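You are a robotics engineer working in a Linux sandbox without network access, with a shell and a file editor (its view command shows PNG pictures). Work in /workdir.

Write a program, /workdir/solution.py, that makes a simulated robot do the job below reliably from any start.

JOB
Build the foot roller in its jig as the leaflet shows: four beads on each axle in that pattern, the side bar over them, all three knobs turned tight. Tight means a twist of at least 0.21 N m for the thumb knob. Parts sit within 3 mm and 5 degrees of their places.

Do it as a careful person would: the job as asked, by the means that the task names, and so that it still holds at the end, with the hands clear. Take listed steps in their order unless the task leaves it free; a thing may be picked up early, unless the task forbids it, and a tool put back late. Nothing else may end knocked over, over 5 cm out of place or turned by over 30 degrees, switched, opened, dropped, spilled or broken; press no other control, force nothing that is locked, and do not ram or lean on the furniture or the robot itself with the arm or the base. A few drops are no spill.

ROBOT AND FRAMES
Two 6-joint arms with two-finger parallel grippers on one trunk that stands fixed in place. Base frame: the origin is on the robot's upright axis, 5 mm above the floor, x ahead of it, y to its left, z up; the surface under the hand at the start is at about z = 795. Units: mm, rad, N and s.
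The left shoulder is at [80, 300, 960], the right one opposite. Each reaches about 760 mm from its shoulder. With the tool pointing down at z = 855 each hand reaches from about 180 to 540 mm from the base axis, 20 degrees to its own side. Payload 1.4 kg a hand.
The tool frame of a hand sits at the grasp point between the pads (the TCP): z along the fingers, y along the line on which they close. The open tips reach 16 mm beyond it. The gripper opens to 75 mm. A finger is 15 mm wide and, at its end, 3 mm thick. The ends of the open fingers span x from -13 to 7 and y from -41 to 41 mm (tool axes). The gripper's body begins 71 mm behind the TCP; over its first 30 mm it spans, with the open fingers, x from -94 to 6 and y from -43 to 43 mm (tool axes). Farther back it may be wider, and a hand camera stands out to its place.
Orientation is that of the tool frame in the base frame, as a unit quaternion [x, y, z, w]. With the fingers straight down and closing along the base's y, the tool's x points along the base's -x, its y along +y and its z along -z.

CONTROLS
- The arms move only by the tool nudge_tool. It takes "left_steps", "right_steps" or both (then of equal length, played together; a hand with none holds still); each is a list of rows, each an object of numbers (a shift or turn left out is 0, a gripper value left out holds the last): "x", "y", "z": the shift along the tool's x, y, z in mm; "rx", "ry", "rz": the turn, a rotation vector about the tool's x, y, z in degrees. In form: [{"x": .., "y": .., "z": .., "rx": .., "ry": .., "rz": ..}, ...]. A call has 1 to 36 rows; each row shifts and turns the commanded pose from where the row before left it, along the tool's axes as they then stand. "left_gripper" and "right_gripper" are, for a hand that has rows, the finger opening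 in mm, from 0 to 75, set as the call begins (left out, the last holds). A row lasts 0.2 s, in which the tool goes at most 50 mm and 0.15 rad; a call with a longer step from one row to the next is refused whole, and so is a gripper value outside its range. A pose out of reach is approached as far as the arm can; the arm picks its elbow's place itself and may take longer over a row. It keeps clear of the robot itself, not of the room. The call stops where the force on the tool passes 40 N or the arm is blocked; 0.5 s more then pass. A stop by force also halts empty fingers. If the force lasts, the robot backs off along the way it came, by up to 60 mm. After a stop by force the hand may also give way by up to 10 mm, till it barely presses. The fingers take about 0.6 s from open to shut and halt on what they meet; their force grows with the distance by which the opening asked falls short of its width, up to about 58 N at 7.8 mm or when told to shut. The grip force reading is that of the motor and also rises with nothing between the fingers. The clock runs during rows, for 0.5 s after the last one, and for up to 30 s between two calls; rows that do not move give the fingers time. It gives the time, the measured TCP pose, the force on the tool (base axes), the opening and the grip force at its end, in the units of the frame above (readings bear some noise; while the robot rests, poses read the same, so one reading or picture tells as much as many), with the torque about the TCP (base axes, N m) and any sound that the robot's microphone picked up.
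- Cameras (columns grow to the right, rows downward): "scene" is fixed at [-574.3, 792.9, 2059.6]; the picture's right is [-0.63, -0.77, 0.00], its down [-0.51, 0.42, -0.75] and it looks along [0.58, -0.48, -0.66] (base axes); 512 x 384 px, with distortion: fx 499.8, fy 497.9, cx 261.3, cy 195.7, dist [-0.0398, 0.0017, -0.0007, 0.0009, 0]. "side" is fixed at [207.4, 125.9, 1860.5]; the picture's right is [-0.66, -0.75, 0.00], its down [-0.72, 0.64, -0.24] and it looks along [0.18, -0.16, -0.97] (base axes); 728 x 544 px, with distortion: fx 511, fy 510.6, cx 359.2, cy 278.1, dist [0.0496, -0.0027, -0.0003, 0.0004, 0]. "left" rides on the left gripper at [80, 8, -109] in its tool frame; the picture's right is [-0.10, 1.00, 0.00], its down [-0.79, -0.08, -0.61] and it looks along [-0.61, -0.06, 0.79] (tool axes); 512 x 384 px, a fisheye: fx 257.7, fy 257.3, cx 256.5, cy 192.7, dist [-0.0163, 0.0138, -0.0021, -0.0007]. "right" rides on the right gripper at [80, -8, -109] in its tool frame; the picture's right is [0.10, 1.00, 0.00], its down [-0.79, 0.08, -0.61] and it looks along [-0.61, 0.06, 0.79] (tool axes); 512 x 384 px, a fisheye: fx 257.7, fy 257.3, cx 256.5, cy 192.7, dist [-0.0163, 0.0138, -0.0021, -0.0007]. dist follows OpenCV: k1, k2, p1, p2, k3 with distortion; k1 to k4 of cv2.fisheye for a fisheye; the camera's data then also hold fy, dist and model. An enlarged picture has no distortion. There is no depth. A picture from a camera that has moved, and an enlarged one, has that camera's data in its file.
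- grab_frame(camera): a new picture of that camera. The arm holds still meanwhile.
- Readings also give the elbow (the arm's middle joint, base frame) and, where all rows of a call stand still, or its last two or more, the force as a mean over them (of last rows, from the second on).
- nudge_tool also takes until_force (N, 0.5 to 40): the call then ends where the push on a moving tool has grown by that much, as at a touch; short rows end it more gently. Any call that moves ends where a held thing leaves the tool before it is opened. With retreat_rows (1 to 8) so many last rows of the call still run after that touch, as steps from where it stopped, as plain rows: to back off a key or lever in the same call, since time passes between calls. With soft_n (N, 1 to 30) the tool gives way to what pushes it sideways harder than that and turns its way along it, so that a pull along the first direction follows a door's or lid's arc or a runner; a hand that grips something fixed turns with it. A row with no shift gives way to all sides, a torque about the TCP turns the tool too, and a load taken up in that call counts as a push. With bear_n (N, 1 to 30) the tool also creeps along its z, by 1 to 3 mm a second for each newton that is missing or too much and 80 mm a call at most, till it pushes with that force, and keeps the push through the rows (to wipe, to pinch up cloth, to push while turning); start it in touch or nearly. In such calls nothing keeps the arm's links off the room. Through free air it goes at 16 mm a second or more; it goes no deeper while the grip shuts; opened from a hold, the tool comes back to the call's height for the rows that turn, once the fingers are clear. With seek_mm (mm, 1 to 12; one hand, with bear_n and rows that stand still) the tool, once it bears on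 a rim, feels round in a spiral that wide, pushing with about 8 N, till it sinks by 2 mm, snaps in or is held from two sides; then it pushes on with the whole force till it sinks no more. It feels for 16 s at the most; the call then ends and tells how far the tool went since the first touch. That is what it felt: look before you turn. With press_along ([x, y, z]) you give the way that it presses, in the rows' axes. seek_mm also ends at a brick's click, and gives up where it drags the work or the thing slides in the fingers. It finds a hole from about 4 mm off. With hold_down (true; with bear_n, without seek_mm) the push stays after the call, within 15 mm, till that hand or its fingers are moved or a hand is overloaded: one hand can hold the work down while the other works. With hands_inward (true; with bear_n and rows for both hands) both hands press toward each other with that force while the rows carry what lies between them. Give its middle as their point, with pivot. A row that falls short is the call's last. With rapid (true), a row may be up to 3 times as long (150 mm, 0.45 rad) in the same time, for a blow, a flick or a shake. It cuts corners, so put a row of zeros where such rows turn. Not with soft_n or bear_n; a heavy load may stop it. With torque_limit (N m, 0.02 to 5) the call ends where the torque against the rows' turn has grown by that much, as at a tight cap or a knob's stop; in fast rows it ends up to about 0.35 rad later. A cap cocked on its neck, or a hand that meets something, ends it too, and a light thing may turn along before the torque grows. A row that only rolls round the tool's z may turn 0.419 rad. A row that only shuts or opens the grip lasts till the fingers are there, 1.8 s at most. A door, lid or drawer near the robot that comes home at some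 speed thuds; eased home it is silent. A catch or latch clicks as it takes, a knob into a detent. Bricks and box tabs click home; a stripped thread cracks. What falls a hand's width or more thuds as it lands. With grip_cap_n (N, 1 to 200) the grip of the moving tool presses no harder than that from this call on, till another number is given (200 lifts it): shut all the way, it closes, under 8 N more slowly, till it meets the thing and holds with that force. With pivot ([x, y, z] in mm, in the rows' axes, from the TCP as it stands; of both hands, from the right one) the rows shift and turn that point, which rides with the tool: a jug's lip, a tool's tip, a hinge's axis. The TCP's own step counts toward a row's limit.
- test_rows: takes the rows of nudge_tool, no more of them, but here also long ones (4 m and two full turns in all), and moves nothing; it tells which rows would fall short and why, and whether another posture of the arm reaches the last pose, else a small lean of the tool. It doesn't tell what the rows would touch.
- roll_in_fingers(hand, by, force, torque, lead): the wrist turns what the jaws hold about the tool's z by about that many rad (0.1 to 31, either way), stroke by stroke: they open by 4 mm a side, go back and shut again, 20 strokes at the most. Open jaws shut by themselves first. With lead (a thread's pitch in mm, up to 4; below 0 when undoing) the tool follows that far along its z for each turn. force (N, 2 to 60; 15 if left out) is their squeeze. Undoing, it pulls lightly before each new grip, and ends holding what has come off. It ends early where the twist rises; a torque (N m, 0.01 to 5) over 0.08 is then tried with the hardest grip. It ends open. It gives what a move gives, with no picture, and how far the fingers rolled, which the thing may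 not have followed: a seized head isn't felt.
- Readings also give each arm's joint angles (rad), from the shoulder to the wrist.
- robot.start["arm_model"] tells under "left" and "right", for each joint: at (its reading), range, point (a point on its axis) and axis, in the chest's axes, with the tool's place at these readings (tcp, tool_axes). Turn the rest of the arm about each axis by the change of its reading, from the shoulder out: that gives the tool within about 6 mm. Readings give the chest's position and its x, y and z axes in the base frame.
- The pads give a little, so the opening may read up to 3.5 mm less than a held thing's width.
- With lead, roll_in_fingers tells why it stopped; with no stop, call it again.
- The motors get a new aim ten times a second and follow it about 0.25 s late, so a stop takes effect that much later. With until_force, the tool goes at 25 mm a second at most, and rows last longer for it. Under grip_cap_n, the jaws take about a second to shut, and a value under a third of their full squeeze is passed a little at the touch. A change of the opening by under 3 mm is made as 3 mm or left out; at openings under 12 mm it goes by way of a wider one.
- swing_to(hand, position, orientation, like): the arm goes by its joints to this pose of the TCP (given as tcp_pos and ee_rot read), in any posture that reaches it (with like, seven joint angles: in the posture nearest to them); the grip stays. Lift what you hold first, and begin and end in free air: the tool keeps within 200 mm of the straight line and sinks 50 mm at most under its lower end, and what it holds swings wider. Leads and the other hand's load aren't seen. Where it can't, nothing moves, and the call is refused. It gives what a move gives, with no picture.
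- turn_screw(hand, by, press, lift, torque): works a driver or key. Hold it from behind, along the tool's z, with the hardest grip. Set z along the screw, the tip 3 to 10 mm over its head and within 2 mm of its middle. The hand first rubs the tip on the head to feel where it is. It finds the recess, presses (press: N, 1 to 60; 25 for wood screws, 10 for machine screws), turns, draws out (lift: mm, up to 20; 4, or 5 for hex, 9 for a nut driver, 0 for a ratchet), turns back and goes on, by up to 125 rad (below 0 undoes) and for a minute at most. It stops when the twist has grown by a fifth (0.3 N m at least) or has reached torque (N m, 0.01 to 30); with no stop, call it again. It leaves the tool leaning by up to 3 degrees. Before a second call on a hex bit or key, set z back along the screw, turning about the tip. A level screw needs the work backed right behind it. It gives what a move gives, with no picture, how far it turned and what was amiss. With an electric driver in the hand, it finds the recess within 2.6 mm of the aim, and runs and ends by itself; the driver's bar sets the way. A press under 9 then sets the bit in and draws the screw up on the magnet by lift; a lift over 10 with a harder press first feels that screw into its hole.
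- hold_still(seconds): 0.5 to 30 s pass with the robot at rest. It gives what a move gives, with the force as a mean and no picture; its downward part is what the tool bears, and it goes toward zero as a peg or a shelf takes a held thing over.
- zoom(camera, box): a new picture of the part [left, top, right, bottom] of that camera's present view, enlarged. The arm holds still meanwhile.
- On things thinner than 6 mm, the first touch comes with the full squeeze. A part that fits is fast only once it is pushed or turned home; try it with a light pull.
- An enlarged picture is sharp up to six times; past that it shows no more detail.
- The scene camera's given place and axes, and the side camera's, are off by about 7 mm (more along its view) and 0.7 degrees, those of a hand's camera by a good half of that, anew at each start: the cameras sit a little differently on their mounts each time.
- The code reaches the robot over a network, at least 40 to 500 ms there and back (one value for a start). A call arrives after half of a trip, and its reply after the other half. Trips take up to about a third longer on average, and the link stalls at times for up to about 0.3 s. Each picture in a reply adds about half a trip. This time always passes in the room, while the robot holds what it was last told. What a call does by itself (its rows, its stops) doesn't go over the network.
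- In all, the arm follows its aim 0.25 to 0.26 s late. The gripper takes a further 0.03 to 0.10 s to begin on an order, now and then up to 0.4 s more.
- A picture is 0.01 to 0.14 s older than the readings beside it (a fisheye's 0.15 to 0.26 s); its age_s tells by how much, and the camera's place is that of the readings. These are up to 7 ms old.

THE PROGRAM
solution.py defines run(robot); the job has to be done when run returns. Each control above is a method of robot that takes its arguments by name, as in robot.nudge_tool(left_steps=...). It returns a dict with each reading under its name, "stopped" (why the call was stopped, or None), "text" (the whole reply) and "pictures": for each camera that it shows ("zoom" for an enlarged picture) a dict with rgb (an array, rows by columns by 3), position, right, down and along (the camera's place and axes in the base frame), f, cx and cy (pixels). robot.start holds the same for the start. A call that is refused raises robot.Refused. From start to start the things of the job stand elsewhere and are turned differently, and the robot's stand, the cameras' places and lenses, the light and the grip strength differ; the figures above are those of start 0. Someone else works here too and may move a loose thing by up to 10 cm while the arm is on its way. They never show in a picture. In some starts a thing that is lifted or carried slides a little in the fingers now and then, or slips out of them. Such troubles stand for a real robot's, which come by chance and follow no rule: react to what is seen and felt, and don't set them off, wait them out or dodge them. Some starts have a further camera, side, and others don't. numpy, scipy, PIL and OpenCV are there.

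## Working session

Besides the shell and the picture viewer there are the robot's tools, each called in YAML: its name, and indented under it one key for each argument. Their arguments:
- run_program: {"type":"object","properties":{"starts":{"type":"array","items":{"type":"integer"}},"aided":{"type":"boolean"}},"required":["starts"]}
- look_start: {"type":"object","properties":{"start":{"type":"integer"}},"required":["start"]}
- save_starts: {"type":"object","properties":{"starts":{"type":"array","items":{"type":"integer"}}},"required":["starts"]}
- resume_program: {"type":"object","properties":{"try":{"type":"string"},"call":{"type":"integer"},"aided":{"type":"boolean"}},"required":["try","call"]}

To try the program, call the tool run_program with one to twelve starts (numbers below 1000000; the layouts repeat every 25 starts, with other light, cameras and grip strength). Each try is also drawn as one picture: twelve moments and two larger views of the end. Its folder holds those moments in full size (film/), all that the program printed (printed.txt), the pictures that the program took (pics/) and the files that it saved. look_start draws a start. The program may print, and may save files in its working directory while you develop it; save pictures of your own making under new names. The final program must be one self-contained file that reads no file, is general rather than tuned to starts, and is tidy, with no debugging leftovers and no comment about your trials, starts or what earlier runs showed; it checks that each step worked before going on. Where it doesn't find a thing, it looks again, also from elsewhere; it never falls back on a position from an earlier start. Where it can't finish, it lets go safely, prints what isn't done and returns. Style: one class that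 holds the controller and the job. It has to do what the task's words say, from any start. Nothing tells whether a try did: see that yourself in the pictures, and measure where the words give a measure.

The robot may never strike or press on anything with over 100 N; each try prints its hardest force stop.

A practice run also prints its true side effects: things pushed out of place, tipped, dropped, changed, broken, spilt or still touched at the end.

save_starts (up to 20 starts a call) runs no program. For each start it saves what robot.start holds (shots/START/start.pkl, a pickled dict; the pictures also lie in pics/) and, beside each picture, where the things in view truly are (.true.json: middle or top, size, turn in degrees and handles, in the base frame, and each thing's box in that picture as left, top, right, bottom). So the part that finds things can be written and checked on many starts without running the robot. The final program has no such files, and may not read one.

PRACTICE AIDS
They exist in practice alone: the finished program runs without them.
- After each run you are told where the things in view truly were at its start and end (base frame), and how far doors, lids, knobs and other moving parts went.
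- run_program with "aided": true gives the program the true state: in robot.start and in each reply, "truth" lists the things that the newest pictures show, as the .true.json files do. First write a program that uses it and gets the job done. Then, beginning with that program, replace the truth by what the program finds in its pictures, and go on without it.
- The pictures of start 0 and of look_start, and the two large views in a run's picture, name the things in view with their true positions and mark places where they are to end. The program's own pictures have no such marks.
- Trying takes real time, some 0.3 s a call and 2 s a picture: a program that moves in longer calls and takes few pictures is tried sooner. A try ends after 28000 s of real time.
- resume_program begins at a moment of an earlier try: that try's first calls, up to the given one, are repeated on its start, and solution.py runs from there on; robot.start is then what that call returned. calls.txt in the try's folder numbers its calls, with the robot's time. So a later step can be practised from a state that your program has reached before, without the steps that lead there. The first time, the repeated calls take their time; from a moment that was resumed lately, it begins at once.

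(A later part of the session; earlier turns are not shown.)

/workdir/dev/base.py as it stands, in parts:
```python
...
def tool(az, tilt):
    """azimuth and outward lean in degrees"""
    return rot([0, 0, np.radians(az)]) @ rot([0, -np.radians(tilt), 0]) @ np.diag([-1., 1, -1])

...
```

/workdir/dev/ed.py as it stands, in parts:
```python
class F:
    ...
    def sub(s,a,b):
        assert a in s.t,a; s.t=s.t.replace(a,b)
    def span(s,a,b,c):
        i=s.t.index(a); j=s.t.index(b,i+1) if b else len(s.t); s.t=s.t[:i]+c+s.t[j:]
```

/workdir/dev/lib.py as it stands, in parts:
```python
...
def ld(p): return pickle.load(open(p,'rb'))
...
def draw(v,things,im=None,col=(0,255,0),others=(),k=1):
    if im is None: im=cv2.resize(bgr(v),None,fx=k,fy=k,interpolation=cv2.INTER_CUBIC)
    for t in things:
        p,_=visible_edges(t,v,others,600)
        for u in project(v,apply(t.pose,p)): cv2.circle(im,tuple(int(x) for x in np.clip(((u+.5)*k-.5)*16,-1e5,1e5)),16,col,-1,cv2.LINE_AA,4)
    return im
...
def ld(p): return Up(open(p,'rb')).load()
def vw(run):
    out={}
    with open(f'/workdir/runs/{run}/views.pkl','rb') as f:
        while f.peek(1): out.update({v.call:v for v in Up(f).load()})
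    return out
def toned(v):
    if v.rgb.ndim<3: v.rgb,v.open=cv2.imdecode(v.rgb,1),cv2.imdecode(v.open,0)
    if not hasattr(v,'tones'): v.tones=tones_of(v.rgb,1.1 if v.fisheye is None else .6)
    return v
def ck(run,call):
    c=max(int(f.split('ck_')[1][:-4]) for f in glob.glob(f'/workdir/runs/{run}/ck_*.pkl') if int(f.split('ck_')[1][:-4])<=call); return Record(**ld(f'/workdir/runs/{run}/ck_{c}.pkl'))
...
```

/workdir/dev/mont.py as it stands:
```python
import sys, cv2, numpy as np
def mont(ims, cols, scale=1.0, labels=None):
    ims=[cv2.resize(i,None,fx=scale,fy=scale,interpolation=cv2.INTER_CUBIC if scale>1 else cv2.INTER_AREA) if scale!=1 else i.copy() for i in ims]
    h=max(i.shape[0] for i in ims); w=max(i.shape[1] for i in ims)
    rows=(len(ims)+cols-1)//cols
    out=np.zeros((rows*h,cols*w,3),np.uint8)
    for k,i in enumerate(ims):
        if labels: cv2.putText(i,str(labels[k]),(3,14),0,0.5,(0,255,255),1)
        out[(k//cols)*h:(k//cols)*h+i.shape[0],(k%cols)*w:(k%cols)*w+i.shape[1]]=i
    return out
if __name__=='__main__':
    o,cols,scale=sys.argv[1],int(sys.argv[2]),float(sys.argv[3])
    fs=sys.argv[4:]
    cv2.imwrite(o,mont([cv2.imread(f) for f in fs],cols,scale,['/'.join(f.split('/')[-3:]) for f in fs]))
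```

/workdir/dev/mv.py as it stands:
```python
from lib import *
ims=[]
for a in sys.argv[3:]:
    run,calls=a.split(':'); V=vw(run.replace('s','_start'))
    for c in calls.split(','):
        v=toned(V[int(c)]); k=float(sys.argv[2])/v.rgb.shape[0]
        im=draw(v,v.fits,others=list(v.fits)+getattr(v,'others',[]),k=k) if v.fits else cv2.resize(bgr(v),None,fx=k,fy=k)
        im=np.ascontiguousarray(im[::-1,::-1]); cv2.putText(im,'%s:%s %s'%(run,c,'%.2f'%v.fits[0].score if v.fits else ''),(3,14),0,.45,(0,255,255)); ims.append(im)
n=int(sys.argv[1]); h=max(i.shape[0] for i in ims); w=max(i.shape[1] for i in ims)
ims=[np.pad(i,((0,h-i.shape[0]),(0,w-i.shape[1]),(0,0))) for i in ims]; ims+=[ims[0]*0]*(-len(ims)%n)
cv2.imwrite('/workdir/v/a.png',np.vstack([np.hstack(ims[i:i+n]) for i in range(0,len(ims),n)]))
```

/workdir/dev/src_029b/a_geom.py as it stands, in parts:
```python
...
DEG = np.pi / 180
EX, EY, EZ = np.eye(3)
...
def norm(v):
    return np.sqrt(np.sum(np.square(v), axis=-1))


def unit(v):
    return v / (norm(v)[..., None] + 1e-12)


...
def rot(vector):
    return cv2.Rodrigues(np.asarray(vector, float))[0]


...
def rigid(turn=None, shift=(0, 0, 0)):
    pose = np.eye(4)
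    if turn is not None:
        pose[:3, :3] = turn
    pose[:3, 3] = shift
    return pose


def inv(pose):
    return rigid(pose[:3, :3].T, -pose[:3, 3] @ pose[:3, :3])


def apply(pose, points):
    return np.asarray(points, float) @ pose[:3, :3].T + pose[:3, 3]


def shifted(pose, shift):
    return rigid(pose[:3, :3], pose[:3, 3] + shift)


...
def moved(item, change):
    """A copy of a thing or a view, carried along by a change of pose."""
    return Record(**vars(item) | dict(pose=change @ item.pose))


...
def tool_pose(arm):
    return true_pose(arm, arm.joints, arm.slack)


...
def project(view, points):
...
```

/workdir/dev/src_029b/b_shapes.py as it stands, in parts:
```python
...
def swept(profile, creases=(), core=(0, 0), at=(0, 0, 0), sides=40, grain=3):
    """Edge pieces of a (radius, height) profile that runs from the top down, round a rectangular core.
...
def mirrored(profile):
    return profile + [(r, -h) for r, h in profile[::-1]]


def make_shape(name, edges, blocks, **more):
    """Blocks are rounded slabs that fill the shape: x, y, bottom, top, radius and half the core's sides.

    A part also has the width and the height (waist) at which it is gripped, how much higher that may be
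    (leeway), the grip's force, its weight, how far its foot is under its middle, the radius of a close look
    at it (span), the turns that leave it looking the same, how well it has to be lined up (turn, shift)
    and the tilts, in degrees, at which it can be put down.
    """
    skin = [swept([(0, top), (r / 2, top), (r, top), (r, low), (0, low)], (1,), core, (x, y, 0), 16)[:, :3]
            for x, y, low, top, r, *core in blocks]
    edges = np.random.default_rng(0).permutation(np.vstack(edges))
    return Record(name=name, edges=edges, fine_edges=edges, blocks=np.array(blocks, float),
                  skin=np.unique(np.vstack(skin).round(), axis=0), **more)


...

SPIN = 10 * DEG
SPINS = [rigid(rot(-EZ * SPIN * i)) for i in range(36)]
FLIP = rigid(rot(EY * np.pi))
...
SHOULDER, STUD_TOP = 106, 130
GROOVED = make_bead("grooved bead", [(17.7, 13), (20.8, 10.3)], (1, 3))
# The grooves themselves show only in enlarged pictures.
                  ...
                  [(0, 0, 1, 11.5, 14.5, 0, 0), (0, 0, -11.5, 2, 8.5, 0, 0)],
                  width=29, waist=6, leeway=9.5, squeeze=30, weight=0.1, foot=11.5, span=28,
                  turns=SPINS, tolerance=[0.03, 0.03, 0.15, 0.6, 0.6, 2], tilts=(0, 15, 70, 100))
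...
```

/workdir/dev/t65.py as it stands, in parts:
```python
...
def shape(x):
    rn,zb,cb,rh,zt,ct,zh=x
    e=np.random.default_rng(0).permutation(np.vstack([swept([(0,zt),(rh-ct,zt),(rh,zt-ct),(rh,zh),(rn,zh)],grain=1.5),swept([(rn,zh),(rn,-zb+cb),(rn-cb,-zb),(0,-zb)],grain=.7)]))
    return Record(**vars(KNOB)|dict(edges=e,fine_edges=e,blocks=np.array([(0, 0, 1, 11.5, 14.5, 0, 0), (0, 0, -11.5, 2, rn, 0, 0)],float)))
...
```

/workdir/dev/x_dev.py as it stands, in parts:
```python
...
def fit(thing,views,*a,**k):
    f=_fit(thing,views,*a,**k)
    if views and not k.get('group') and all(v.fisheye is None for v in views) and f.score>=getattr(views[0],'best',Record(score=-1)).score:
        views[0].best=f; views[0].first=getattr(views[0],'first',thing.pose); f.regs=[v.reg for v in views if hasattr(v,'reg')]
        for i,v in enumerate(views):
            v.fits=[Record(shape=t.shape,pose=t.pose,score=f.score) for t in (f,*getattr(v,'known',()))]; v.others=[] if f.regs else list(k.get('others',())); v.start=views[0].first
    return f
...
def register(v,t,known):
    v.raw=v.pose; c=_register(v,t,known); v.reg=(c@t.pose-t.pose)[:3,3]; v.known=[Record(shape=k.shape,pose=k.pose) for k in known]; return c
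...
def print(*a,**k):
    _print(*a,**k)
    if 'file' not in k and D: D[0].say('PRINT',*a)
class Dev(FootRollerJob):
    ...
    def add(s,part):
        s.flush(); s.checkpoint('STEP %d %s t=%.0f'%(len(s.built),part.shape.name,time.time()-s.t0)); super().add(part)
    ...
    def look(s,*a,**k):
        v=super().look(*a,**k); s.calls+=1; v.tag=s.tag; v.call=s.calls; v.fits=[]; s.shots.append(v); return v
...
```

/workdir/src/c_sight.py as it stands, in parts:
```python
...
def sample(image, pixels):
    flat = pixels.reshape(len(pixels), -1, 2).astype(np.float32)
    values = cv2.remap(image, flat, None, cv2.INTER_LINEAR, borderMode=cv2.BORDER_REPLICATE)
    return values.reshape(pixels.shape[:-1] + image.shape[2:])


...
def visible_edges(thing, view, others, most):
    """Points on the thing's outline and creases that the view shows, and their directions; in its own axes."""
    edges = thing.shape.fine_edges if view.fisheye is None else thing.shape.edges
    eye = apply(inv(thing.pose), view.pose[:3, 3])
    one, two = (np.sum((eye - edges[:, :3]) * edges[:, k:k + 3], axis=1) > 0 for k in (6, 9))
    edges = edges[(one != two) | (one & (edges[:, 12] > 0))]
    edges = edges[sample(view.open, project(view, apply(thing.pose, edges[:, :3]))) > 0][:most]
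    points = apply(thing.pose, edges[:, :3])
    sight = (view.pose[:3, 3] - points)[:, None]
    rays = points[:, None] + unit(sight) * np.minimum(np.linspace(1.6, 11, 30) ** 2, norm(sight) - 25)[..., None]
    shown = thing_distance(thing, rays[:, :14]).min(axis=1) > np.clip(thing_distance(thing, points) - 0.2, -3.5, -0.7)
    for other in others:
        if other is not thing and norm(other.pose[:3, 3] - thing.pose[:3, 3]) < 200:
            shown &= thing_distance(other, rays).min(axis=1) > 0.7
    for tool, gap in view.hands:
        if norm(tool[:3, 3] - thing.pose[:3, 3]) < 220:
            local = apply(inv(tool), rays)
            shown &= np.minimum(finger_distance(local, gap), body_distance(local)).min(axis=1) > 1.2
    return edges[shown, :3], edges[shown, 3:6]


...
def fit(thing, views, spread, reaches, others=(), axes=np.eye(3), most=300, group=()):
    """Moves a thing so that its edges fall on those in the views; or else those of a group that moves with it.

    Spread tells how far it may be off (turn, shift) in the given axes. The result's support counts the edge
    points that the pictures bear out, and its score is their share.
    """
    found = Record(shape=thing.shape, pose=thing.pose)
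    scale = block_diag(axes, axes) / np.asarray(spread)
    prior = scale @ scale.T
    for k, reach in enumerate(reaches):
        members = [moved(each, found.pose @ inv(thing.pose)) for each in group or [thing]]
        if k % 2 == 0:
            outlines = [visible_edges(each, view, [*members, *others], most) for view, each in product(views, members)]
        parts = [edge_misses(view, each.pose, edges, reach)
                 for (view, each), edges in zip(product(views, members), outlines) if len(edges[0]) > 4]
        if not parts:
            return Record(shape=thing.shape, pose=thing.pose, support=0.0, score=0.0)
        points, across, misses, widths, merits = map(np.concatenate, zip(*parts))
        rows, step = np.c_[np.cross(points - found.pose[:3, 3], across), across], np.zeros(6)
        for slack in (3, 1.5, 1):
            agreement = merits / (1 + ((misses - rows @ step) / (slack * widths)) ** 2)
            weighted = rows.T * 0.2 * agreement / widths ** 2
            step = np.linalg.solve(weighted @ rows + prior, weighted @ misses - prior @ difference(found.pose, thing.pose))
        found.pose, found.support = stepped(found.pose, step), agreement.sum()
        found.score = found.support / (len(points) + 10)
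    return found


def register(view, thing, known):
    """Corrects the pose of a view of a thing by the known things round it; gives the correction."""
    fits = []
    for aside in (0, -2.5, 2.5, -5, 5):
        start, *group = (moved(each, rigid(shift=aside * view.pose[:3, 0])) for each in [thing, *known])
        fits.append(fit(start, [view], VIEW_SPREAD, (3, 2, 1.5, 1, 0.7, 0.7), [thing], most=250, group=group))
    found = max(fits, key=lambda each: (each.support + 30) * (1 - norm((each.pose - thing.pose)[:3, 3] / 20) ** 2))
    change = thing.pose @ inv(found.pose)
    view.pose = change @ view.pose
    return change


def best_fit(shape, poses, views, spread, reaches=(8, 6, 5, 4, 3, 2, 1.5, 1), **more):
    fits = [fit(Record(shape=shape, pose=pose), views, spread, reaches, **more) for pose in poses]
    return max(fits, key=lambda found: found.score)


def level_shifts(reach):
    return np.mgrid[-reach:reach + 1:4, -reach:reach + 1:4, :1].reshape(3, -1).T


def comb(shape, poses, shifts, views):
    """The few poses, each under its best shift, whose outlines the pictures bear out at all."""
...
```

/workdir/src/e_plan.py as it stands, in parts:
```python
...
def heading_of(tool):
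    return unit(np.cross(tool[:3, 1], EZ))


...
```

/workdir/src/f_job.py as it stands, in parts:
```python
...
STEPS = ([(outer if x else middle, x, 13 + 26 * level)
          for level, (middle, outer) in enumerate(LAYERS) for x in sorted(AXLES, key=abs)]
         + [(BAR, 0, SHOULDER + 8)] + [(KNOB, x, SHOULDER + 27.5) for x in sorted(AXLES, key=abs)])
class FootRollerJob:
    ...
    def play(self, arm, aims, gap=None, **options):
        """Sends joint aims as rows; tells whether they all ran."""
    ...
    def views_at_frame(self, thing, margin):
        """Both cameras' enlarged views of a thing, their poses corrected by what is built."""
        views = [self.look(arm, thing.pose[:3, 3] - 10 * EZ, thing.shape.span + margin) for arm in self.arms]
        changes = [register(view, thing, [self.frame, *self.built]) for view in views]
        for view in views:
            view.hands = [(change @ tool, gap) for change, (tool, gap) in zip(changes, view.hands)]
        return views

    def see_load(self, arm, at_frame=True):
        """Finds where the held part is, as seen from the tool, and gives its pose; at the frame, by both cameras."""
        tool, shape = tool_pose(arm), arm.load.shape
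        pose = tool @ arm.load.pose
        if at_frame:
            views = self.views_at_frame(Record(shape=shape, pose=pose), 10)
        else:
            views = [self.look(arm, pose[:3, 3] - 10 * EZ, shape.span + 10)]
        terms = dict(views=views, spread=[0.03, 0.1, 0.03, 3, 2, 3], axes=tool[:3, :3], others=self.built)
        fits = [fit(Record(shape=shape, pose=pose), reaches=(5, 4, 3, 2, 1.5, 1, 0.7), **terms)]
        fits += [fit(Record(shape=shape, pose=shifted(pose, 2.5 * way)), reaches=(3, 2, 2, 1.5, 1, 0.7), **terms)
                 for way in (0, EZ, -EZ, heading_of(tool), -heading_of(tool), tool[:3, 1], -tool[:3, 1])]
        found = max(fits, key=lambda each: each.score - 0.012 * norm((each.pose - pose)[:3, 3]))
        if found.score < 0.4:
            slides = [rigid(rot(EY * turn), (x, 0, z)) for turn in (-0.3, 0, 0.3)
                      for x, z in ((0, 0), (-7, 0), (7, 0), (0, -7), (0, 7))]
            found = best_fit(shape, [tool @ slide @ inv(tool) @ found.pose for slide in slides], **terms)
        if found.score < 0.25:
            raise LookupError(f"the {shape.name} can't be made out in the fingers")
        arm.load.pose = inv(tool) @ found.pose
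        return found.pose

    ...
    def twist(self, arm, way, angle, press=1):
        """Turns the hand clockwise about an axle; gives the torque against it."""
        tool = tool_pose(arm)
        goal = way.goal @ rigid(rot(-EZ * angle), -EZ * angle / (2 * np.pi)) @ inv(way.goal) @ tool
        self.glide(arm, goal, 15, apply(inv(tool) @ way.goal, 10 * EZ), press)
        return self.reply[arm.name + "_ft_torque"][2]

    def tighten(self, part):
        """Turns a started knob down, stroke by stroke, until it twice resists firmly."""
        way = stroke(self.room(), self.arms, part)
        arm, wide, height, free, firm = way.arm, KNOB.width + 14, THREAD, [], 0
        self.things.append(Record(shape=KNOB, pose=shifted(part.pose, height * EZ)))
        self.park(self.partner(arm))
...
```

```bash
cd /workdir/dev; export OMP_NUM_THREADS=1; cp -r ../src src_031; cat ed.py; grep -n "fine_edges\|make_bead" ../src/*.py; python3 - <<'E'
from ed import F
with F('b') as f:
    f.span("def make_shape(name","SPIN = 10 * DEG",'''def make_shape(name, edges, blocks, fine_edges=None, roughness=0, **more):
    """Fine edges are for enlarged pictures, in which a rough outline strays from them by some mm.

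    Blocks are rounded slabs that fill the shape: x, y, bottom, top, radius and half the core's sides.
    A part also has the width and the height (waist) at which it is gripped, how much higher that may be
    (leeway), the grip's force, its weight, how far its foot is under its middle, the radius of a close look
    at it (span), the turns that leave it looking the same, how well it has to be lined up (turn, shift)
    and the tilts, in degrees, at which it can be put down.
    """
    skin = [swept([(0, top), (r / 2, top), (r, top), (r, low), (0, low)], (1,), core, (x, y, 0), 16)[:, :3]
            for x, y, low, top, r, *core in blocks]
    edges, fine_edges = (np.random.default_rng(0).permutation(np.vstack(each)) for each in (edges, fine_edges or edges))
    return Record(name=name, edges=edges, fine_edges=fine_edges, roughness=roughness, blocks=np.array(blocks, float),
                  skin=np.unique(np.vstack(skin).round(), axis=0), **more)


def bead_edges(shoulder, creases, **density):
    profile = mirrored([(6.6, 9), (6.6, 12.2), (7.4, 13)] + shoulder)
    return [swept(profile, [i for crease in creases for i in (crease, len(profile) - 1 - crease)], **density)]


def make_bead(name, outline, relief=None, roughness=0):
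    """The outline, and the relief that shows only in enlarged pictures, are each a shoulder's profile and its creases."""
    return make_shape(name, bead_edges(*outline), [(0, 0, -13, 13, 17, 0, 0), (0, 0, -9, 9, 21, 0, 0)],
                      bead_edges(*relief or outline, sides=80, grain=1.5), roughness,
                      width=42, waist=0, leeway=10.5, squeeze=30, weight=0.2, foot=13, span=40,
                      turns=SPINS + [FLIP @ spin for spin in SPINS], tolerance=[0.03, 0.03, 0.15, 0.9, 0.9, 2.5],
                      tilts=(0, 30, 90))


''')
    f.span('GROOVED = make_bead(','                  width=29','''GROOVED = make_bead("grooved bead", ([(17.7, 13), (20.8, 10.3)], (1, 3)),
                    ([(18, 13), (21, 10.4), (18, 7.8), (21, 5.2), (18, 2.6), (21, 0.05)], (1, 3)))
KNOBBLY = make_bead("knobbly bead", ([(17.5, 13), (19.5, 11), (20.3, 8)], (1,)),
                    ([(17.5, 13), (19, 11.5), (19, 9.5), (20.1, 8)], (1, 3)), roughness=3)
SMOOTH = make_bead("smooth bead", ([(16, 13), (18.5, 12.3), (20.3, 10.5), (21, 8)], (1,)))
KNOB = make_shape("thumb knob",
                  [swept([(0, 11.5), (13.2, 11.5), (14.4, 10.3), (14.4, 1.2), (8.5, 1.2)]),
                   swept([(8.5, 1.2), (8.5, -11.2), (0, -11.2)], grain=0.7)],
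                  [(0, 0, 1, 11.5, 14.5, 0, 0), (0, 0, -11.5, 2, 8.5, 0, 0)],
                  [swept([(0, 11.5), (13.7, 11.5), (14.5, 10.7), (14.5, 1.5), (8.85, 1.5), (8.85, -11), (8.35, -11.5),
                          (0, -11.5)], sides=60, grain=0.9)],
''')
with F('c') as f:
    f.sub('''    """Points on the thing's outline and creases that the view shows, and their directions; in its own axes."""
''','''    """Points on the thing's outline and creases that the view shows, and their directions; in its own axes.

    In an enlarged view, points that would crowd into the same square mm of the picture count as one.
    """
''')
    f.sub('''    edges = edges[sample(view.open, project(view, apply(thing.pose, edges[:, :3]))) > 0][:most]
''','''    pixels = project(view, apply(thing.pose, edges[:, :3]))
    kept = np.flatnonzero(sample(view.open, pixels))
    if view.fisheye is None:
        kept = np.intersect1d(kept, np.unique((pixels * norm(eye) / view.focal).round() @ [1, 1e4], return_index=True)[1])
    edges = edges[kept[:most]]
''')
    f.sub('''def level_shifts(reach):''','''def fit_held(thing, tool, views, others):
    """Finds a part near where the fingers are thought to have it; the first view is that hand's own.

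    As that view tells little of how far away the part is, the best fit is tried again all along its line of sight.
    """
    def best(poses, *rounds):
        fits = [fit(Record(shape=thing.shape, pose=pose), views, [0.03, 0.1, 0.03, 3, 2, 3],
                    np.maximum(reaches, thing.shape.roughness), others, tool[:3, :3])
                for pose, reaches in zip(poses, rounds + rounds[-1:] * len(poses))]
        return max(fits, key=lambda each: each.score - 0.012 * norm((each.pose - thing.pose)[:3, 3]))

    ways = (0, 0, EZ, -EZ, heading_of(tool), -heading_of(tool), tool[:3, 1], -tool[:3, 1])
    found = best([shifted(thing.pose, 2.5 * way) for way in ways], (5, 4, 3, 2, 1.5, 1, 0.7), (3, 2, 2, 1.5, 1, 0.7))
    first = found
    sight = unit((found.pose - views[0].pose)[:3, 3])
    found = best([shifted(found.pose, 1.5 * step * sight) for step in range(-4, 5)], (1.5, 1, 1, 0.7))
    found.first = first
    return found


def level_shifts(reach):''')
E
cat > t73.py <<'E'
from lib import *
P=ld('beadpairs.pkl')+ld('knobpairs.pkl')
for name in sys.argv[1:]:
  S=globals()[name]; G={}; ON=[]; SC=[]; REG=[]; t0=__import__('time').time()
  for p in P:
    f=p.views[0].fits[0]
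    if f.shape is not S or (S is GROOVED and p.step not in (1,3,10)): continue
    vs=[toned(Record(**vars(v))) for v in p.views]; i=int(np.argmin([norm((v.pose-f.pose)[:3,3]) for v in vs]))
    old=[v.pose@inv(v.raw) for v in vs]; hands=[(inv(c)@t,g) for c,(t,g) in zip(old,vs[0].hands)]; start=Record(shape=S,pose=vs[0].start)
    for v in vs: v.pose,v.hands=v.raw,hands
    new=[register(v,start,[p.frame,*p.built]) for v in vs]
    for v in vs: v.hands=[(c@t,g) for c,(t,g) in zip(new,hands)]
    REG.append([norm(((a@start.pose-b@start.pose)[:3,3]@v.pose[:3,:2])) for a,b,v in zip(old,new,vs)])
    vs=[vs[i],vs[1-i]]; r=fit_held(start,hands[i][0],vs,p.built); C=[f,getattr(r,'first',r),r]
    G.setdefault((p.run,p.step,getattr(p,'hold',0)),[]).append([p.call]+[norm((c.pose-vs[0].raw)[:3,3]) for c in C]); SC.append(r.score)
    x=np.array([apply(inv(p.frame.pose),c.pose[:3,3]) for c in C])
    if p.on and (x[0,2]<113 or S is KNOB): ON.append(np.hypot((x[:,0]+30)%60-30,x[:,1]))
  dev=np.vstack([np.array(g)[:,1:]-np.median(np.array(g)[:,1:]) for g in G.values()])
  print(name,len(dev),*[(t,(abs(dev)>t).sum(axis=0).tolist()) for t in (.7,1.5,3)],*(('on',len(ON),np.mean(ON,axis=0),np.max(ON,axis=0)) if ON else ()),'score',np.percentile(SC,[0,3,10,50]),'reg',np.percentile(REG,[50,95,100]),'t %.1f'%((__import__('time').time()-t0)/len(dev)))
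  for k,g in G.items():
    g=np.array(g); m=np.median(g[:,1:])
    for r in g:
        if abs(r[3]-m)>1.7: print('  ',k[0][-2:],int(r[0]),(r[1:]-m).round(1),end='')
  print(flush=True)
E
python3 t73.py KNOBBLY SMOOTH BAR > o1 2>&1 & python3 t73.py KNOB GROOVED > o2 2>&1; wait; cat o1 o2
```

```text
class F:
    def __init__(s,n):
        import glob; s.p=glob.glob('/workdir/src/%s_*.py'%n)[0] if len(n)==1 else '/workdir/dev/'+n; s.t=open(s.p).read()
    def __enter__(s): return s
    def __exit__(s,e,*a):
        if not e: open(s.p,'w').write(s.t)
    def sub(s,a,b):
        assert a in s.t,a; s.t=s.t.replace(a,b)
    def span(s,a,b,c):
        i=s.t.index(a); j=s.t.index(b,i+1) if b else len(s.t); s.t=s.t[:i]+c+s.t[j:]
../src/b_shapes.py:45:    return Record(name=name, edges=edges, fine_edges=edges, blocks=np.array(blocks, float),
../src/b_shapes.py:49:def make_bead(name, shoulder, creases):
../src/b_shapes.py:64:GROOVED = make_bead("grooved bead", [(17.7, 13), (20.8, 10.3)], (1, 3))
../src/b_shapes.py:66:GROOVED.fine_edges = make_bead("grooves", [(18, 13), (21, 10.4), (18, 7.8), (21, 5.2), (18, 2.6), (21, 0.05)], (1, 3)).edges
../src/b_shapes.py:67:KNOBBLY = make_bead("knobbly bead", [(17.5, 13), (19.5, 11), (20.3, 8)], (1,))
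../src/b_shapes.py:68:SMOOTH = make_bead("smooth bead", [(16, 13), (18.5, 12.3), (20.3, 10.5), (21, 8)], (1,))
../src/c_sight.py:39:    edges = thing.shape.fine_edges if view.fisheye is None else thing.shape.edges
KNOBBLY 201 (0.7, [32, 10, 11]) (1.5, [22, 2, 3]) (3, [11, 1, 2]) on 40 [0.84 0.57 0.59] [4.42 1.45 1.29] score [0.51 0.58 0.66 0.72] reg [0.08 0.4  2.32] t 1.3
   52 377 [1.8 0.4 3. ]   62 220 [0.2 0.4 3.2]   73 237 [2.2 2.2 3.4]
SMOOTH 98 (0.7, [2, 2, 2]) (1.5, [0, 0, 0]) (3, [0, 0, 0]) on 22 [0.42 0.43 0.44] [0.7  0.75 0.72] score [0.44 0.5  0.54 0.6 ] reg [0.08 0.28 0.53] t 1.2

BAR 52 (0.7, [11, 9, 9]) (1.5, [1, 1, 1]) (3, [0, 0, 0]) score [0.38 0.41 0.45 0.5 ] reg [0.14 0.52 1.32] t 3.5
   69 509 [-1.2 -2.1 -1.9]
KNOB 171 (0.7, [49, 24, 17]) (1.5, [46, 8, 2]) (3, [41, 3, 0]) on 30 [0.45 0.47 0.47] [1.07 1.11 1.15] score [0.4  0.46 0.49 0.54] reg [0.17 0.94 1.98] t 2.2
   50 543 [ 0.2  0.5 -1.8]
GROOVED 147 (0.7, [11, 9, 14]) (1.5, [1, 1, 2]) (3, [0, 0, 0]) on 33 [0.5  0.52 0.53] [1.52 1.02 1.05] score [0.27 0.32 0.38 0.55] reg [0.07 0.47 1.82] t 1.2
   56 123 [ 0.4 -0.  -2.4]
```

```bash
cd /workdir/dev; export OMP_NUM_THREADS=1; cat > t74.py <<'E'
from lib import *
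P=ld('knobpairs.pkl'); out=[]
for p in P:
    vs=[toned(Record(**vars(v))) for v in p.views]
    old=[v.pose@inv(v.raw) for v in vs]; hands=[(inv(c)@t,g) for c,(t,g) in zip(old,vs[0].hands)]; start=Record(shape=KNOB,pose=vs[0].start)
    for v,o in zip(vs,old):
        po=v.pose; v.pose,v.hands=v.raw,hands; n=register(v,start,[p.frame,*p.built]); d=(n@start.pose-o@start.pose)[:3,3]@v.pose[:3,:2]
        if norm(d)>.9:
            T=[p.frame,*p.built]; a=draw(v,T,others=T+[start],k=.62); v.pose=po; b=draw(v,T,others=T+[start],k=.62); out.append((norm(d),p.run,p.call,d,np.vstack([b[::-1,::-1],a[::-1,::-1]])))
out.sort(key=lambda o:-o[0])
for o in out: print(o[1:4],end=' ')
seen=set(); sel=[o for o in out if o[1] not in seen and not seen.add(o[1])][:5]; print([o[1:3] for o in sel])
cv2.imwrite('/workdir/v/a.png',np.hstack([o[4] for o in sel]))
E
python3 t74.py
```

```text
('031_start53', 955, array([1.55, 1.22])) ('031_start53', 682, array([1.39, 0.95])) ('031_start54', 719, array([-1.26,  0.82])) ('031_start69', 691, array([-1.14,  0.76])) ('031_start53', 948, array([1.01, 0.87])) ('031_start66', 958, array([0.75, 1.08])) ('031_start52', 937, array([1.01, 0.63])) ('031_start69', 669, array([-0.96,  0.63])) ('031_start54', 700, array([-0.95,  0.6 ])) ('031_start54', 666, array([-0.96,  0.58])) ('031_start69', 683, array([-0.82,  0.57])) ('031_start62', 894, array([-0.72,  0.68])) ('031_start69', 740, array([-0.8 ,  0.56])) ('031_start54', 680, array([-0.83,  0.52])) ('031_start66', 950, array([0.65, 0.71])) ('031_start52', 790, array([-0.87, -0.37])) ('031_start69', 658, array([-0.8 ,  0.51])) ('031_start53', 675, array([0.79, 0.51])) [('031_start53', 955), ('031_start54', 719), ('031_start69', 691), ('031_start66', 958), ('031_start52', 937)]
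```

View /workdir/v/a.png

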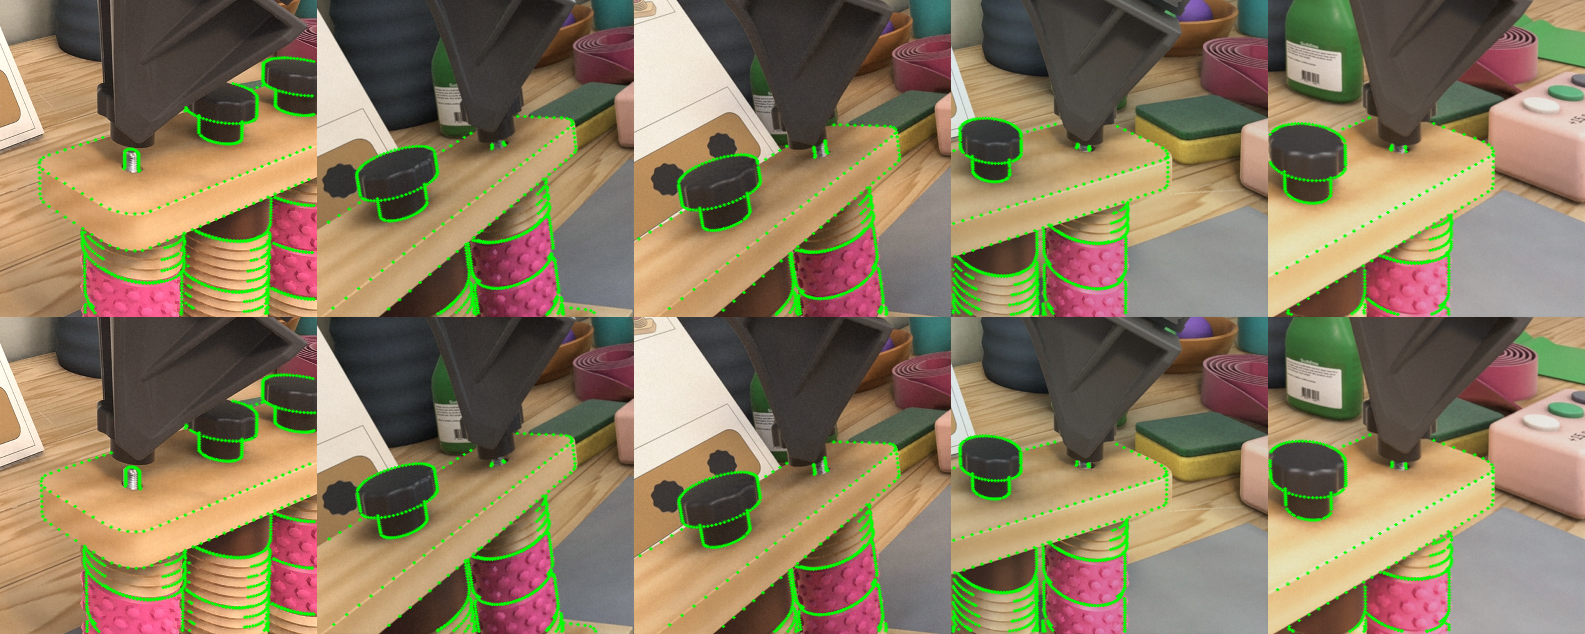

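```bash
cd /workdir/dev; export OMP_NUM_THREADS=1; cat > t75.py <<'E'
from lib import *
def thin(t,n): return Record(shape=Record(**vars(t.shape)|dict(fine_edges=t.shape.fine_edges[::n])),pose=t.pose) if t.shape.width==42 else t
for name in sys.argv[1:]:
 P=[p for p in ld(name+'pairs.pkl') if p.on and (name=='knob' or apply(inv(p.frame.pose),p.views[0].fits[0].pose[:3,3])[2]<113 and p.step in (4,6,7,9,10,11))]
 for n in (1,3,6,15):
  X=[]
  for p in P:
    f=p.views[0].fits[0]; vs=[toned(Record(**vars(v))) for v in p.views]; i=int(np.argmin([norm((v.pose-f.pose)[:3,3]) for v in vs]))
    old=[v.pose@inv(v.raw) for v in vs]; hands=[(inv(c)@t,g) for c,(t,g) in zip(old,vs[0].hands)]; start=Record(shape=f.shape,pose=vs[0].start)
    for v in vs: v.pose,v.hands=v.raw,hands
    new=[register(v,start,[p.frame,*[thin(b,n) for b in p.built]]) for v in vs]
    for v in vs: v.hands=[(c@t,g) for c,(t,g) in zip(new,hands)]
    r=fit_held(start,hands[i][0],[vs[i],vs[1-i]],p.built); r=r if name=='knob' else r.first; x=apply(inv(p.frame.pose),r.pose[:3,3]); X.append([np.hypot((x[0]+30)%60-30,x[1]),x[2]])
  X=np.array(X); print(name,n,len(X),'lat',X[:,0].mean().round(2),np.sort(X[:,0])[-4:],'z',X[:,1].mean().round(2),X[:,1].std().round(2),flush=True)
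E
python3 t75.py knob > o1 2>&1 & python3 t75.py bead > o2 2>&1; wait; cat o1 o2
```

```text
knob 1 30 lat 0.47 [0.73 0.76 0.79 1.15] z 139.32 0.19
knob 3 30 lat 0.45 [0.73 0.74 0.96 1.27] z 139.36 0.23
knob 6 30 lat 0.41 [0.74 0.79 0.88 1.18] z 139.37 0.22
knob 15 30 lat 0.4 [0.74 0.85 0.85 1.12] z 139.4 0.23
bead 1 64 lat 0.51 [1.02 1.05 1.45 1.54] z 108.6 2.24
bead 3 64 lat 0.47 [0.89 0.89 1.03 1.24] z 108.66 2.28
bead 6 64 lat 0.53 [0.87 0.94 1.18 2.67] z 108.78 2.25
bead 15 64 lat 0.54 [0.98 0.99 1.1  1.27] z 108.86 2.27
```

```bash
cd /workdir/dev; export OMP_NUM_THREADS=1; grep -n "most=" ../src/*.py | cut -c1-170; python3 - <<'E'
from ed import F
with F('b') as f:
    f.sub('''def make_shape(name, edges, blocks, fine_edges=None, roughness=0, **more):
    """Fine edges are for enlarged pictures, in which a rough outline strays from them by some mm.
''','''def make_shape(name, edges, blocks, fine_edges=None, roughness=0, landmarks=250, **more):
    """Fine edges are for enlarged pictures; a rough outline strays from them by some mm.
''')
    f.sub('''    Blocks are rounded slabs that''','''    Once the shape is built in, so many of its edge points serve as landmarks: few, if it has play.
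    Blocks are rounded slabs that''')
    f.sub('''    return Record(name=name, edges=edges, fine_edges=fine_edges, roughness=roughness, blocks=np.array(blocks, float),
                  skin=np.unique''','''    return Record(name=name, edges=edges, fine_edges=fine_edges, roughness=roughness, landmarks=landmarks,
                  blocks=np.array(blocks, float), skin=np.unique''')
    f.sub("sides=80, grain=1.5), roughness,","sides=80, grain=1.5), roughness, landmarks=60,")
with F('c') as f:
    f.sub('''            outlines = [visible_edges(each, view, [*members, *others], most) for view, each in product(views, members)]
''','''            outlines = [visible_edges(each, view, [*members, *others], each.shape.landmarks if group else most)
                        for view, each in product(views, members)]
''')
    f.sub("[thing], most=250, group=group","[thing], group=group")
    f.span("def fit_held(","def level_shifts",'''def fit_held(thing, tool, views, others):
    """Finds a part near where the fingers are thought to have it; failing that, where it may have slid."""
    def near(poses, reaches):
        return [fit(Record(shape=thing.shape, pose=pose), views, [0.03, 0.1, 0.03, 3, 2, 3],
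                    np.maximum(reaches, thing.shape.roughness), others, tool[:3, :3]) for pose in poses]

    def likeliest(fits):
        return max(fits, key=lambda each: each.score - 0.012 * norm((each.pose - thing.pose)[:3, 3]))

    ways = (0, EZ, -EZ, heading_of(tool), -heading_of(tool), tool[:3, 1], -tool[:3, 1])
    found = likeliest(near([thing.pose], (5, 4, 3, 2, 1.5, 1, 0.7))
                      + near([shifted(thing.pose, 2.5 * way) for way in ways], (3, 2, 2, 1.5, 1, 0.7)))
    if found.score < 0.4 + 0.05 * thing.shape.roughness:
        slides = [tool @ rigid(rot(EY * turn), (x, 0, z)) @ inv(tool) @ found.pose
                  for turn in (-0.3, 0, 0.3) for x, z in ((0, 0), (-7, 0), (7, 0), (0, -7), (0, 7))]
        found = max(near(slides, (8, 6, 5, 4, 3, 2, 1.5, 1)), key=lambda each: each.score)
    if thing.shape is KNOB:
        # The fingers hide most of a knob from the side, so the fit is tried all along the nearer line of sight.
        sight = unit(min(((found.pose - view.pose)[:3, 3] for view in views), key=norm))
        found = likeliest(near([shifted(found.pose, 1.5 * step * sight) for step in range(-4, 5)], (1.5, 1, 1, 0.7)))
    return found


''')
with F('f') as f:
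    f.span('''        tool, shape = tool_pose(arm), arm.load.shape
        pose = tool @ arm.load.pose''','''        arm.load.pose = inv(tool) @ found.pose
        return''','''        tool = tool_pose(arm)
        held = moved(arm.load, tool)
        if at_frame:
            views = self.views_at_frame(held, 10)
        else:
            views = [self.look(arm, held.pose[:3, 3] - 10 * EZ, held.shape.span + 10)]
        found = fit_held(held, tool, views, self.built)
        if found.score < 0.25:
            raise LookupError(f"the {held.shape.name} can't be made out in the fingers")
''')
E
grep -n "def moved" -A3 ../src/*.py; cat > t76.py <<'E'
from lib import *
import re
R={}
for run in sorted(os.listdir('/workdir/runs')):
    if run[:3] not in sys.argv[1:] or not os.path.exists(f'/workdir/runs/{run}/views.pkl'): continue
    L=open(f'/workdir/runs/{run}/log.txt').read().split('\n'); V=vw(run)
    for i,l in enumerate(L):
        m=re.search(r'fit@(\d+) (take|height_of) (\S+)',l)
        if not m: continue
        c=int(m[1]); v=toned(Record(**vars(V[c]))); S=v.fits[0].shape; K=ck(run,c)
        if m[2]=='take':
            f=best_fit(S,[v.start]+comb(S,[v.start],level_shifts(16),[v]),[v],[0.02, 0.02, 0.03, 4, 4, 1.5], (8, 6, 5, 4, 3, 2, 2),others=v.others); ok=' gap ' in L[i+1] or 'left the' in L[i+1]
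        else:
            vs=[v,toned(Record(**vars(V[c+1])))]; S_,x,z=STEPS[len(K.built)]; pose=K.frame.pose@rigid(shift=(x,0,z))
            if not hasattr(v,'raw'): continue
            f=best_fit(S,[shifted(pose,z*EZ) for z in (0,5)],vs,[0.01, 0.01, 0.003, 0.5, 0.5, 4],(5, 4, 3, 2, 1.5, 1, 0.7),others=K.built); ok=float(m[3])>.21
        R.setdefault((m[2],S.name,ok),[]).append((round(float(f.score),2),float(m[3]),run[:3]+'s'+run[9:],c,round(float(norm((f.pose-v.fits[0].pose)[:3,3])),1)))
for k in sorted(R):
    r=sorted(R[k]); print(k,len(r),'med',r[len(r)//2][:2],r[:4] if k[2] else r[-9:],'moved',[x for x in r if x[4]>1.5 and k[2]][:6])
E
python3 t76.py 031 > o1 2>&1 & python3 t76.py 029 > o2 2>&1; wait; cat o1; echo; cat o2
```

```text
../src/c_sight.py:94:def fit(thing, views, spread, reaches, others=(), axes=np.eye(3), most=300, group=()):
../src/c_sight.py:127:        fits.append(fit(start, [view], VIEW_SPREAD, (3, 2, 1.5, 1, 0.7, 0.7), [thing], most=250, group=group))
../src/d_find.py:188:                     [0.1] * 3 + [6] * 3, most=150) for place in slab_places(views, holes, 4)]
../src/a_geom.py:80:def moved(item, change):
../src/a_geom.py-81-    """A copy of a thing or a view, carried along by a change of pose."""
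../src/a_geom.py-82-    return Record(**vars(item) | dict(pose=change @ item.pose))
../src/a_geom.py-83-
('height_of', 'grooved bead', False) 6 med (0.08, 0.07) [(0.08, 0.07, '031s55', 493, 0.0), (0.08, 0.07, '031s66', 433, 0.2), (0.08, 0.07, '031s66', 435, 0.1), (0.08, 0.07, '031s66', 572, 0.2), (0.08, 0.07, '031s66', 574, 0.1), (0.08, 0.08, '031s55', 495, 0.1)] moved []
('height_of', 'grooved bead', True) 72 med (0.43, 0.43) [(0.3, 0.3, '031s54', 166, 0.1), (0.31, 0.29, '031s55', 132, 0.1), (0.32, 0.3, '031s69', 139, 0.1), (0.32, 0.31, '031s62', 135, 0.0)] moved []
('height_of', 'knobbly bead', False) 2 med (0.08, 0.06) [(0.07, 0.05, '031s56', 250, 4.7), (0.08, 0.06, '031s56', 248, 4.8)] moved []
('height_of', 'knobbly bead', True) 48 med (0.34, 0.36) [(0.28, 0.31, '031s50', 243, 0.2), (0.29, 0.29, '031s56', 448, 0.3), (0.3, 0.28, '031s58', 354, 0.3), (0.3, 0.29, '031s52', 336, 0.3)] moved []
('height_of', 'side bar', False) 14 med (0.1, 0.1) [(0.09, 0.1, '031s73', 1126, 0.2), (0.1, 0.08, '031s73', 632, 0.2), (0.1, 0.1, '031s52', 641, 6.5), (0.1, 0.1, '031s52', 643, 6.4), (0.1, 0.1, '031s73', 756, 0.0), (0.1, 0.1, '031s73', 1002, 0.0), (0.1, 0.1, '031s73', 1128, 0.1), (0.11, 0.1, '031s73', 758, 4.7), (0.11, 0.1, '031s73', 1004, 0.0)] moved []
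('height_of', 'side bar', True) 11 med (0.48, 0.48) [(0.33, 0.33, '031s62', 530, 0.1), (0.43, 0.41, '031s50', 515, 0.0), (0.43, 0.42, '031s52', 767, 0.1), (0.44, 0.44, '031s55', 660, 0.0)] moved []
('height_of', 'smooth bead', False) 2 med (0.11, 0.1) [(0.11, 0.1, '031s52', 412, 2.2), (0.11, 0.1, '031s52', 414, 0.3)] moved []
('height_of', 'smooth bead', True) 24 med (0.5, 0.47) [(0.4, 0.37, '031s58', 101, 0.1), (0.41, 0.37, '031s69', 99, 0.2), (0.42, 0.38, '031s53', 101, 0.1), (0.42, 0.39, '031s62', 102, 0.1)] moved []
('height_of', 'thumb knob', False) 38 med (0.11, 0.09) [(0.12, 0.14, '031s58', 1037, 3.8), (0.13, 0.1, '031s58', 914, 0.2), (0.13, 0.1, '031s58', 916, 0.2), (0.13, 0.1, '031s58', 1607, 0.7), (0.13, 0.1, '031s58', 1609, 0.7), (0.13, 0.1, '031s66', 1066, 0.1), (0.14, 0.13, '031s58', 1715, 1.4), (0.14, 0.13, '031s58', 1717, 1.3), (0.14, 0.15, '031s58', 1039, 0.3)] moved []
('height_of', 'thumb knob', True) 158 med (0.45, 0.42) [(0.22, 0.25, '031s55', 1050, 1.2), (0.28, 0.26, '031s55', 1012, 0.2), (0.29, 0.27, '031s53', 1016, 0.4), (0.29, 0.28, '031s51', 624, 0.3)] moved []
('take', 'grooved bead', True) 77 med (0.73, 0.73) [(0.6, 0.61, '031s62', 423, 0.2), (0.61, 0.63, '031s52', 554, 0.2), (0.64, 0.59, '031s66', 540, 0.4), (0.64, 0.67, '031s54', 276, 0.1)] moved []
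('take', 'knobbly bead', False) 1 med (0.1, 0.12) [(0.1, 0.12, '031s56', 245, 7.8)] moved []
('take', 'knobbly bead', True) 49 med (0.69, 0.73) [(0.59, 0.65, '031s69', 353, 0.9), (0.59, 0.71, '031s69', 320, 1.1), (0.6, 0.59, '031s55', 363, 0.5), (0.61, 0.57, '031s52', 342, 1.5)] moved []
('take', 'side bar', True) 18 med (0.82, 0.8) [(0.79, 0.78, '031s52', 743, 0.1), (0.81, 0.79, '031s52', 632, 0.0), (0.81, 0.79, '031s73', 494, 0.0), (0.81, 0.8, '031s56', 592, 0.0)] moved []
('take', 'smooth bead', False) 1 med (0.7, 0.72) [(0.7, 0.72, '031s52', 401, 0.8)] moved []
('take', 'smooth bead', True) 25 med (0.81, 0.78) [(0.73, 0.73, '031s53', 384, 0.7), (0.76, 0.74, '031s54', 73, 0.0), (0.76, 0.74, '031s55', 398, 0.0), (0.76, 0.74, '031s62', 383, 0.7)] moved []
('take', 'thumb knob', False) 14 med (0.34, 0.33) [(0.33, 0.32, '031s58', 911, 0.3), (0.34, 0.33, '031s58', 702, 0.5), (0.34, 0.33, '031s58', 1275, 0.2), (0.34, 0.33, '031s58', 1821, 0.9), (0.46, 0.45, '031s69', 857, 0.4), (0.68, 0.67, '031s69', 1188, 0.4), (0.7, 0.66, '031s69', 1303, 0.5), (0.7, 0.69, '031s69', 967, 0.4), (0.73, 0.68, '031s69', 1080, 0.6)] moved []
('take', 'thumb knob', True) 36 med (0.68, 0.6) [(0.44, 0.46, '031s55', 1056, 0.6), (0.48, 0.44, '031s53', 802, 0.3), (0.48, 0.46, '031s58', 1018, 0.4), (0.51, 0.49, '031s51', 893, 0.4)] moved []

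('take', 'grooved bead', False) 6 med (0.3, 0.23) [(0.0, 0.25, '029s31', 479, 4.0), (0.07, 0.04, '029s34', 108, 0.3), (0.27, 0.21, '029s33', 1100, 18.2), (0.3, 0.23, '029s33', 811, 0.6), (0.31, 0.2, '029s33', 706, 36.2), (0.32, 0.24, '029s33', 599, 0.6)] moved []
('take', 'grooved bead', True) 78 med (0.73, 0.63) [(0.58, 0.52, '029s37', 561, 0.2), (0.59, 0.52, '029s37', 734, 0.3), (0.62, 0.55, '029s31', 149, 0.3), (0.64, 0.57, '029s27', 916, 0.1)] moved []
('take', 'knobbly bead', False) 5 med (0.65, 0.53) [(0.62, 0.54, '029s32', 604, 0.2), (0.65, 0.52, '029s32', 731, 0.3), (0.65, 0.53, '029s32', 856, 0.4), (0.71, 0.59, '029s27', 610, 1.1), (0.72, 0.65, '029s27', 489, 1.1)] moved []
('take', 'knobbly bead', True) 54 med (0.68, 0.67) [(0.55, 0.51, '029s37', 364, 2.4), (0.57, 0.62, '029s26', 537, 1.7), (0.6, 0.44, '029s48', 362, 0.3), (0.6, 0.55, '029s30', 357, 1.1)] moved [(0.55, 0.51, '029s37', 364, 2.4), (0.57, 0.62, '029s26', 537, 1.7), (0.64, 0.63, '029s47', 493, 1.6), (0.66, 0.66, '029s34', 462, 1.6)]
('take', 'side bar', True) 91 med (0.81, 0.75) [(0.69, 0.62, '029s47', 646, 0.1), (0.71, 0.64, '029s48', 759, 0.1), (0.74, 0.67, '029s33', 930, 0.1), (0.74, 0.67, '029s33', 943, 0.1)] moved []
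('take', 'smooth bead', True) 24 med (0.81, 0.69) [(0.73, 0.59, '029s47', 73, 1.3), (0.73, 0.68, '029s27', 764, 1.1), (0.75, 0.6, '029s37', 521, 0.3), (0.75, 0.65, '029s37', 73, 0.7)] moved []
('take', 'thumb knob', False) 8 med (0.32, 0.29) [(0.23, 0.24, '029s34', 1124, 1.1), (0.27, 0.25, '029s34', 1448, 15.4), (0.28, 0.22, '029s34', 1555, 18.3), (0.31, 0.22, '029s26', 1417, 0.6), (0.32, 0.29, '029s34', 1340, 0.8), (0.33, 0.21, '029s27', 1217, 1.0), (0.5, 0.29, '029s26', 1176, 0.5), (0.51, 0.29, '029s26', 1069, 0.4)] moved []
('take', 'thumb knob', True) 40 med (0.69, 0.6) [(0.48, 0.33, '029s27', 1199, 0.4), (0.52, 0.31, '029s26', 1285, 0.7), (0.54, 0.33, '029s34', 882, 0.6), (0.57, 0.39, '029s27', 1087, 1.7)] moved [(0.57, 0.39, '029s27', 1087, 1.7), (0.63, 0.46, '029s31', 1065, 1.6), (0.66, 0.46, '029s34', 974, 1.7), (0.66, 0.47, '029s31', 1035, 1.6), (0.66, 0.5, '029s32', 1322, 1.7), (0.67, 0.47, '029s27', 1022, 1.6)]
```

```bash
cd /workdir/dev; export OMP_NUM_THREADS=1; sed -n '/STEP 14/,$p' ../runs/031_start58/log.txt | grep "take\|parts\|PRINT\|set_down\|STEP" | cut -c1-150 | head -50; python3 mv.py 4 380 031s58:702,911,1018,1275
```

```text
[697 1566] CK STEP 14 thumb knob t=3546
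[697 1566] take right T(223,-174,16 t92) lean 60 head -0 merit 10.5
[702 1610]   fit@702 take 0.33 [0.0 0.0 -0.1 | 0.1 0.3 0.1]
[702 1610] PRINT Looking again, as the thumb knob isn't where it was seen.
[809 1833] parts T(499,78,20 t0)/0.68 T(223,-174,16 t93)/0.44
[809 1833] take right T(223,-174,16 t93) lean 60 head 0 merit 3.7
[812 1869]   fit@812 take 0.31 [-0.0 0.1 0.1 | 0.5 0.6 0.1]
[812 1869] PRINT Looking again, as the thumb knob isn't where it was seen.
[908 2074] parts T(498,79,20 t0)/0.65 T(222,-174,16 t91)/0.34
[908 2074] take right T(222,-174,16 t91) lean 60 head 1 merit -3.4
[911 2110]   fit@911 take 0.32 [-0.0 0.1 0.0 | 0.7 0.3 0.2]
[911 2110] PRINT Looking again, as the thumb knob isn't where it was seen.
[1015 2332] parts T(499,78,19 t0)/0.63 T(669,117,24 t90)/0.32
[1015 2332] take left T(499,78,19 t0) lean 20 head 62 merit -4.7
[1022 2379]   fit@1018 take 0.46 [0.1 0.0 -0.0 | -1.4 0.1 -0.1]
[1022 2379] set_down T(360,160,20 t0)
[1028 2394] take right T(360,160,20 t0) lean 30 head 60 merit 11.3
[1034 2415]   fit@1034 take 0.04 [-0.0 0.0 -0.0 | 0.7 -1.3 -0.1]
[1034 2415] PRINT Looking again, as the thumb knob isn't where it was seen.
[1138 2639] parts T(414,208,19 t0)/0.64 T(223,-174,16 t92)/0.32
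[1138 2639] take right T(414,208,19 t0) lean 45 head 62 merit 11.4
[1148 2693]   fit@1144 take 0.65 [-0.0 0.1 -0.1 | -1.4 1.6 1.8]
[1272 3029] CK STEP 15 thumb knob t=5994
[1272 3029] take right T(223,-174,16 t92) lean 60 head 0 merit -10.2
[1275 3068]   fit@1275 take 0.33 [-0.0 -0.1 0.1 | 0.1 -0.0 0.2]
[1275 3068] PRINT Looking again, as the thumb knob isn't where it was seen.
[1383 3296] parts T(441,-120,30 t97)/0.28
[1383 3296] take right T(441,-120,30 t97) lean 90 head -160 merit -4.5
[1387 3336]   fit@1387 take 0.24 [-0.0 -0.0 -0.1 | 9.2 3.7 -0.3]
[1387 3336] PRINT Looking again, as the thumb knob isn't where it was seen.
[1493 3562] parts T(435,79,37 t40)/0.35
[1493 3562] take right T(435,79,37 t40) lean 0 head 57 merit -11.1
[1497 3603]   fit@1497 take 0.21 [0.0 -0.0 0.0 | -17.6 -9.2 -0.1]
[1497 3603] PRINT Looking again, as the thumb knob isn't where it was seen.
[1604 3823] parts T(666,142,24 t108)/0.30
[1604 3823] PRINT Looking again, as no thumb knob is seen where a hand can take it.
[1714 4080] parts T(463,-62,34 t176)/0.48
[1714 4080] PRINT Looking again, as no thumb knob is seen where a hand can take it.
[1818 4329] parts T(222,-174,16 t91)/0.28
[1818 4329] take right T(222,-174,16 t91) lean 60 head -0 merit -18.0
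[1821 4366]   fit@1821 take 0.33 [0.0 0.1 -0.3 | 0.3 0.6 -0.0]
[1821 4366] PRINT Looking again, as the thumb knob isn't where it was seen.
[1929 4591] parts T(402,-11,44 t150)/0.36
[1929 4591] PRINT Not done, as the thumb knob could not be put in its place. Still missing: thumb knob
```

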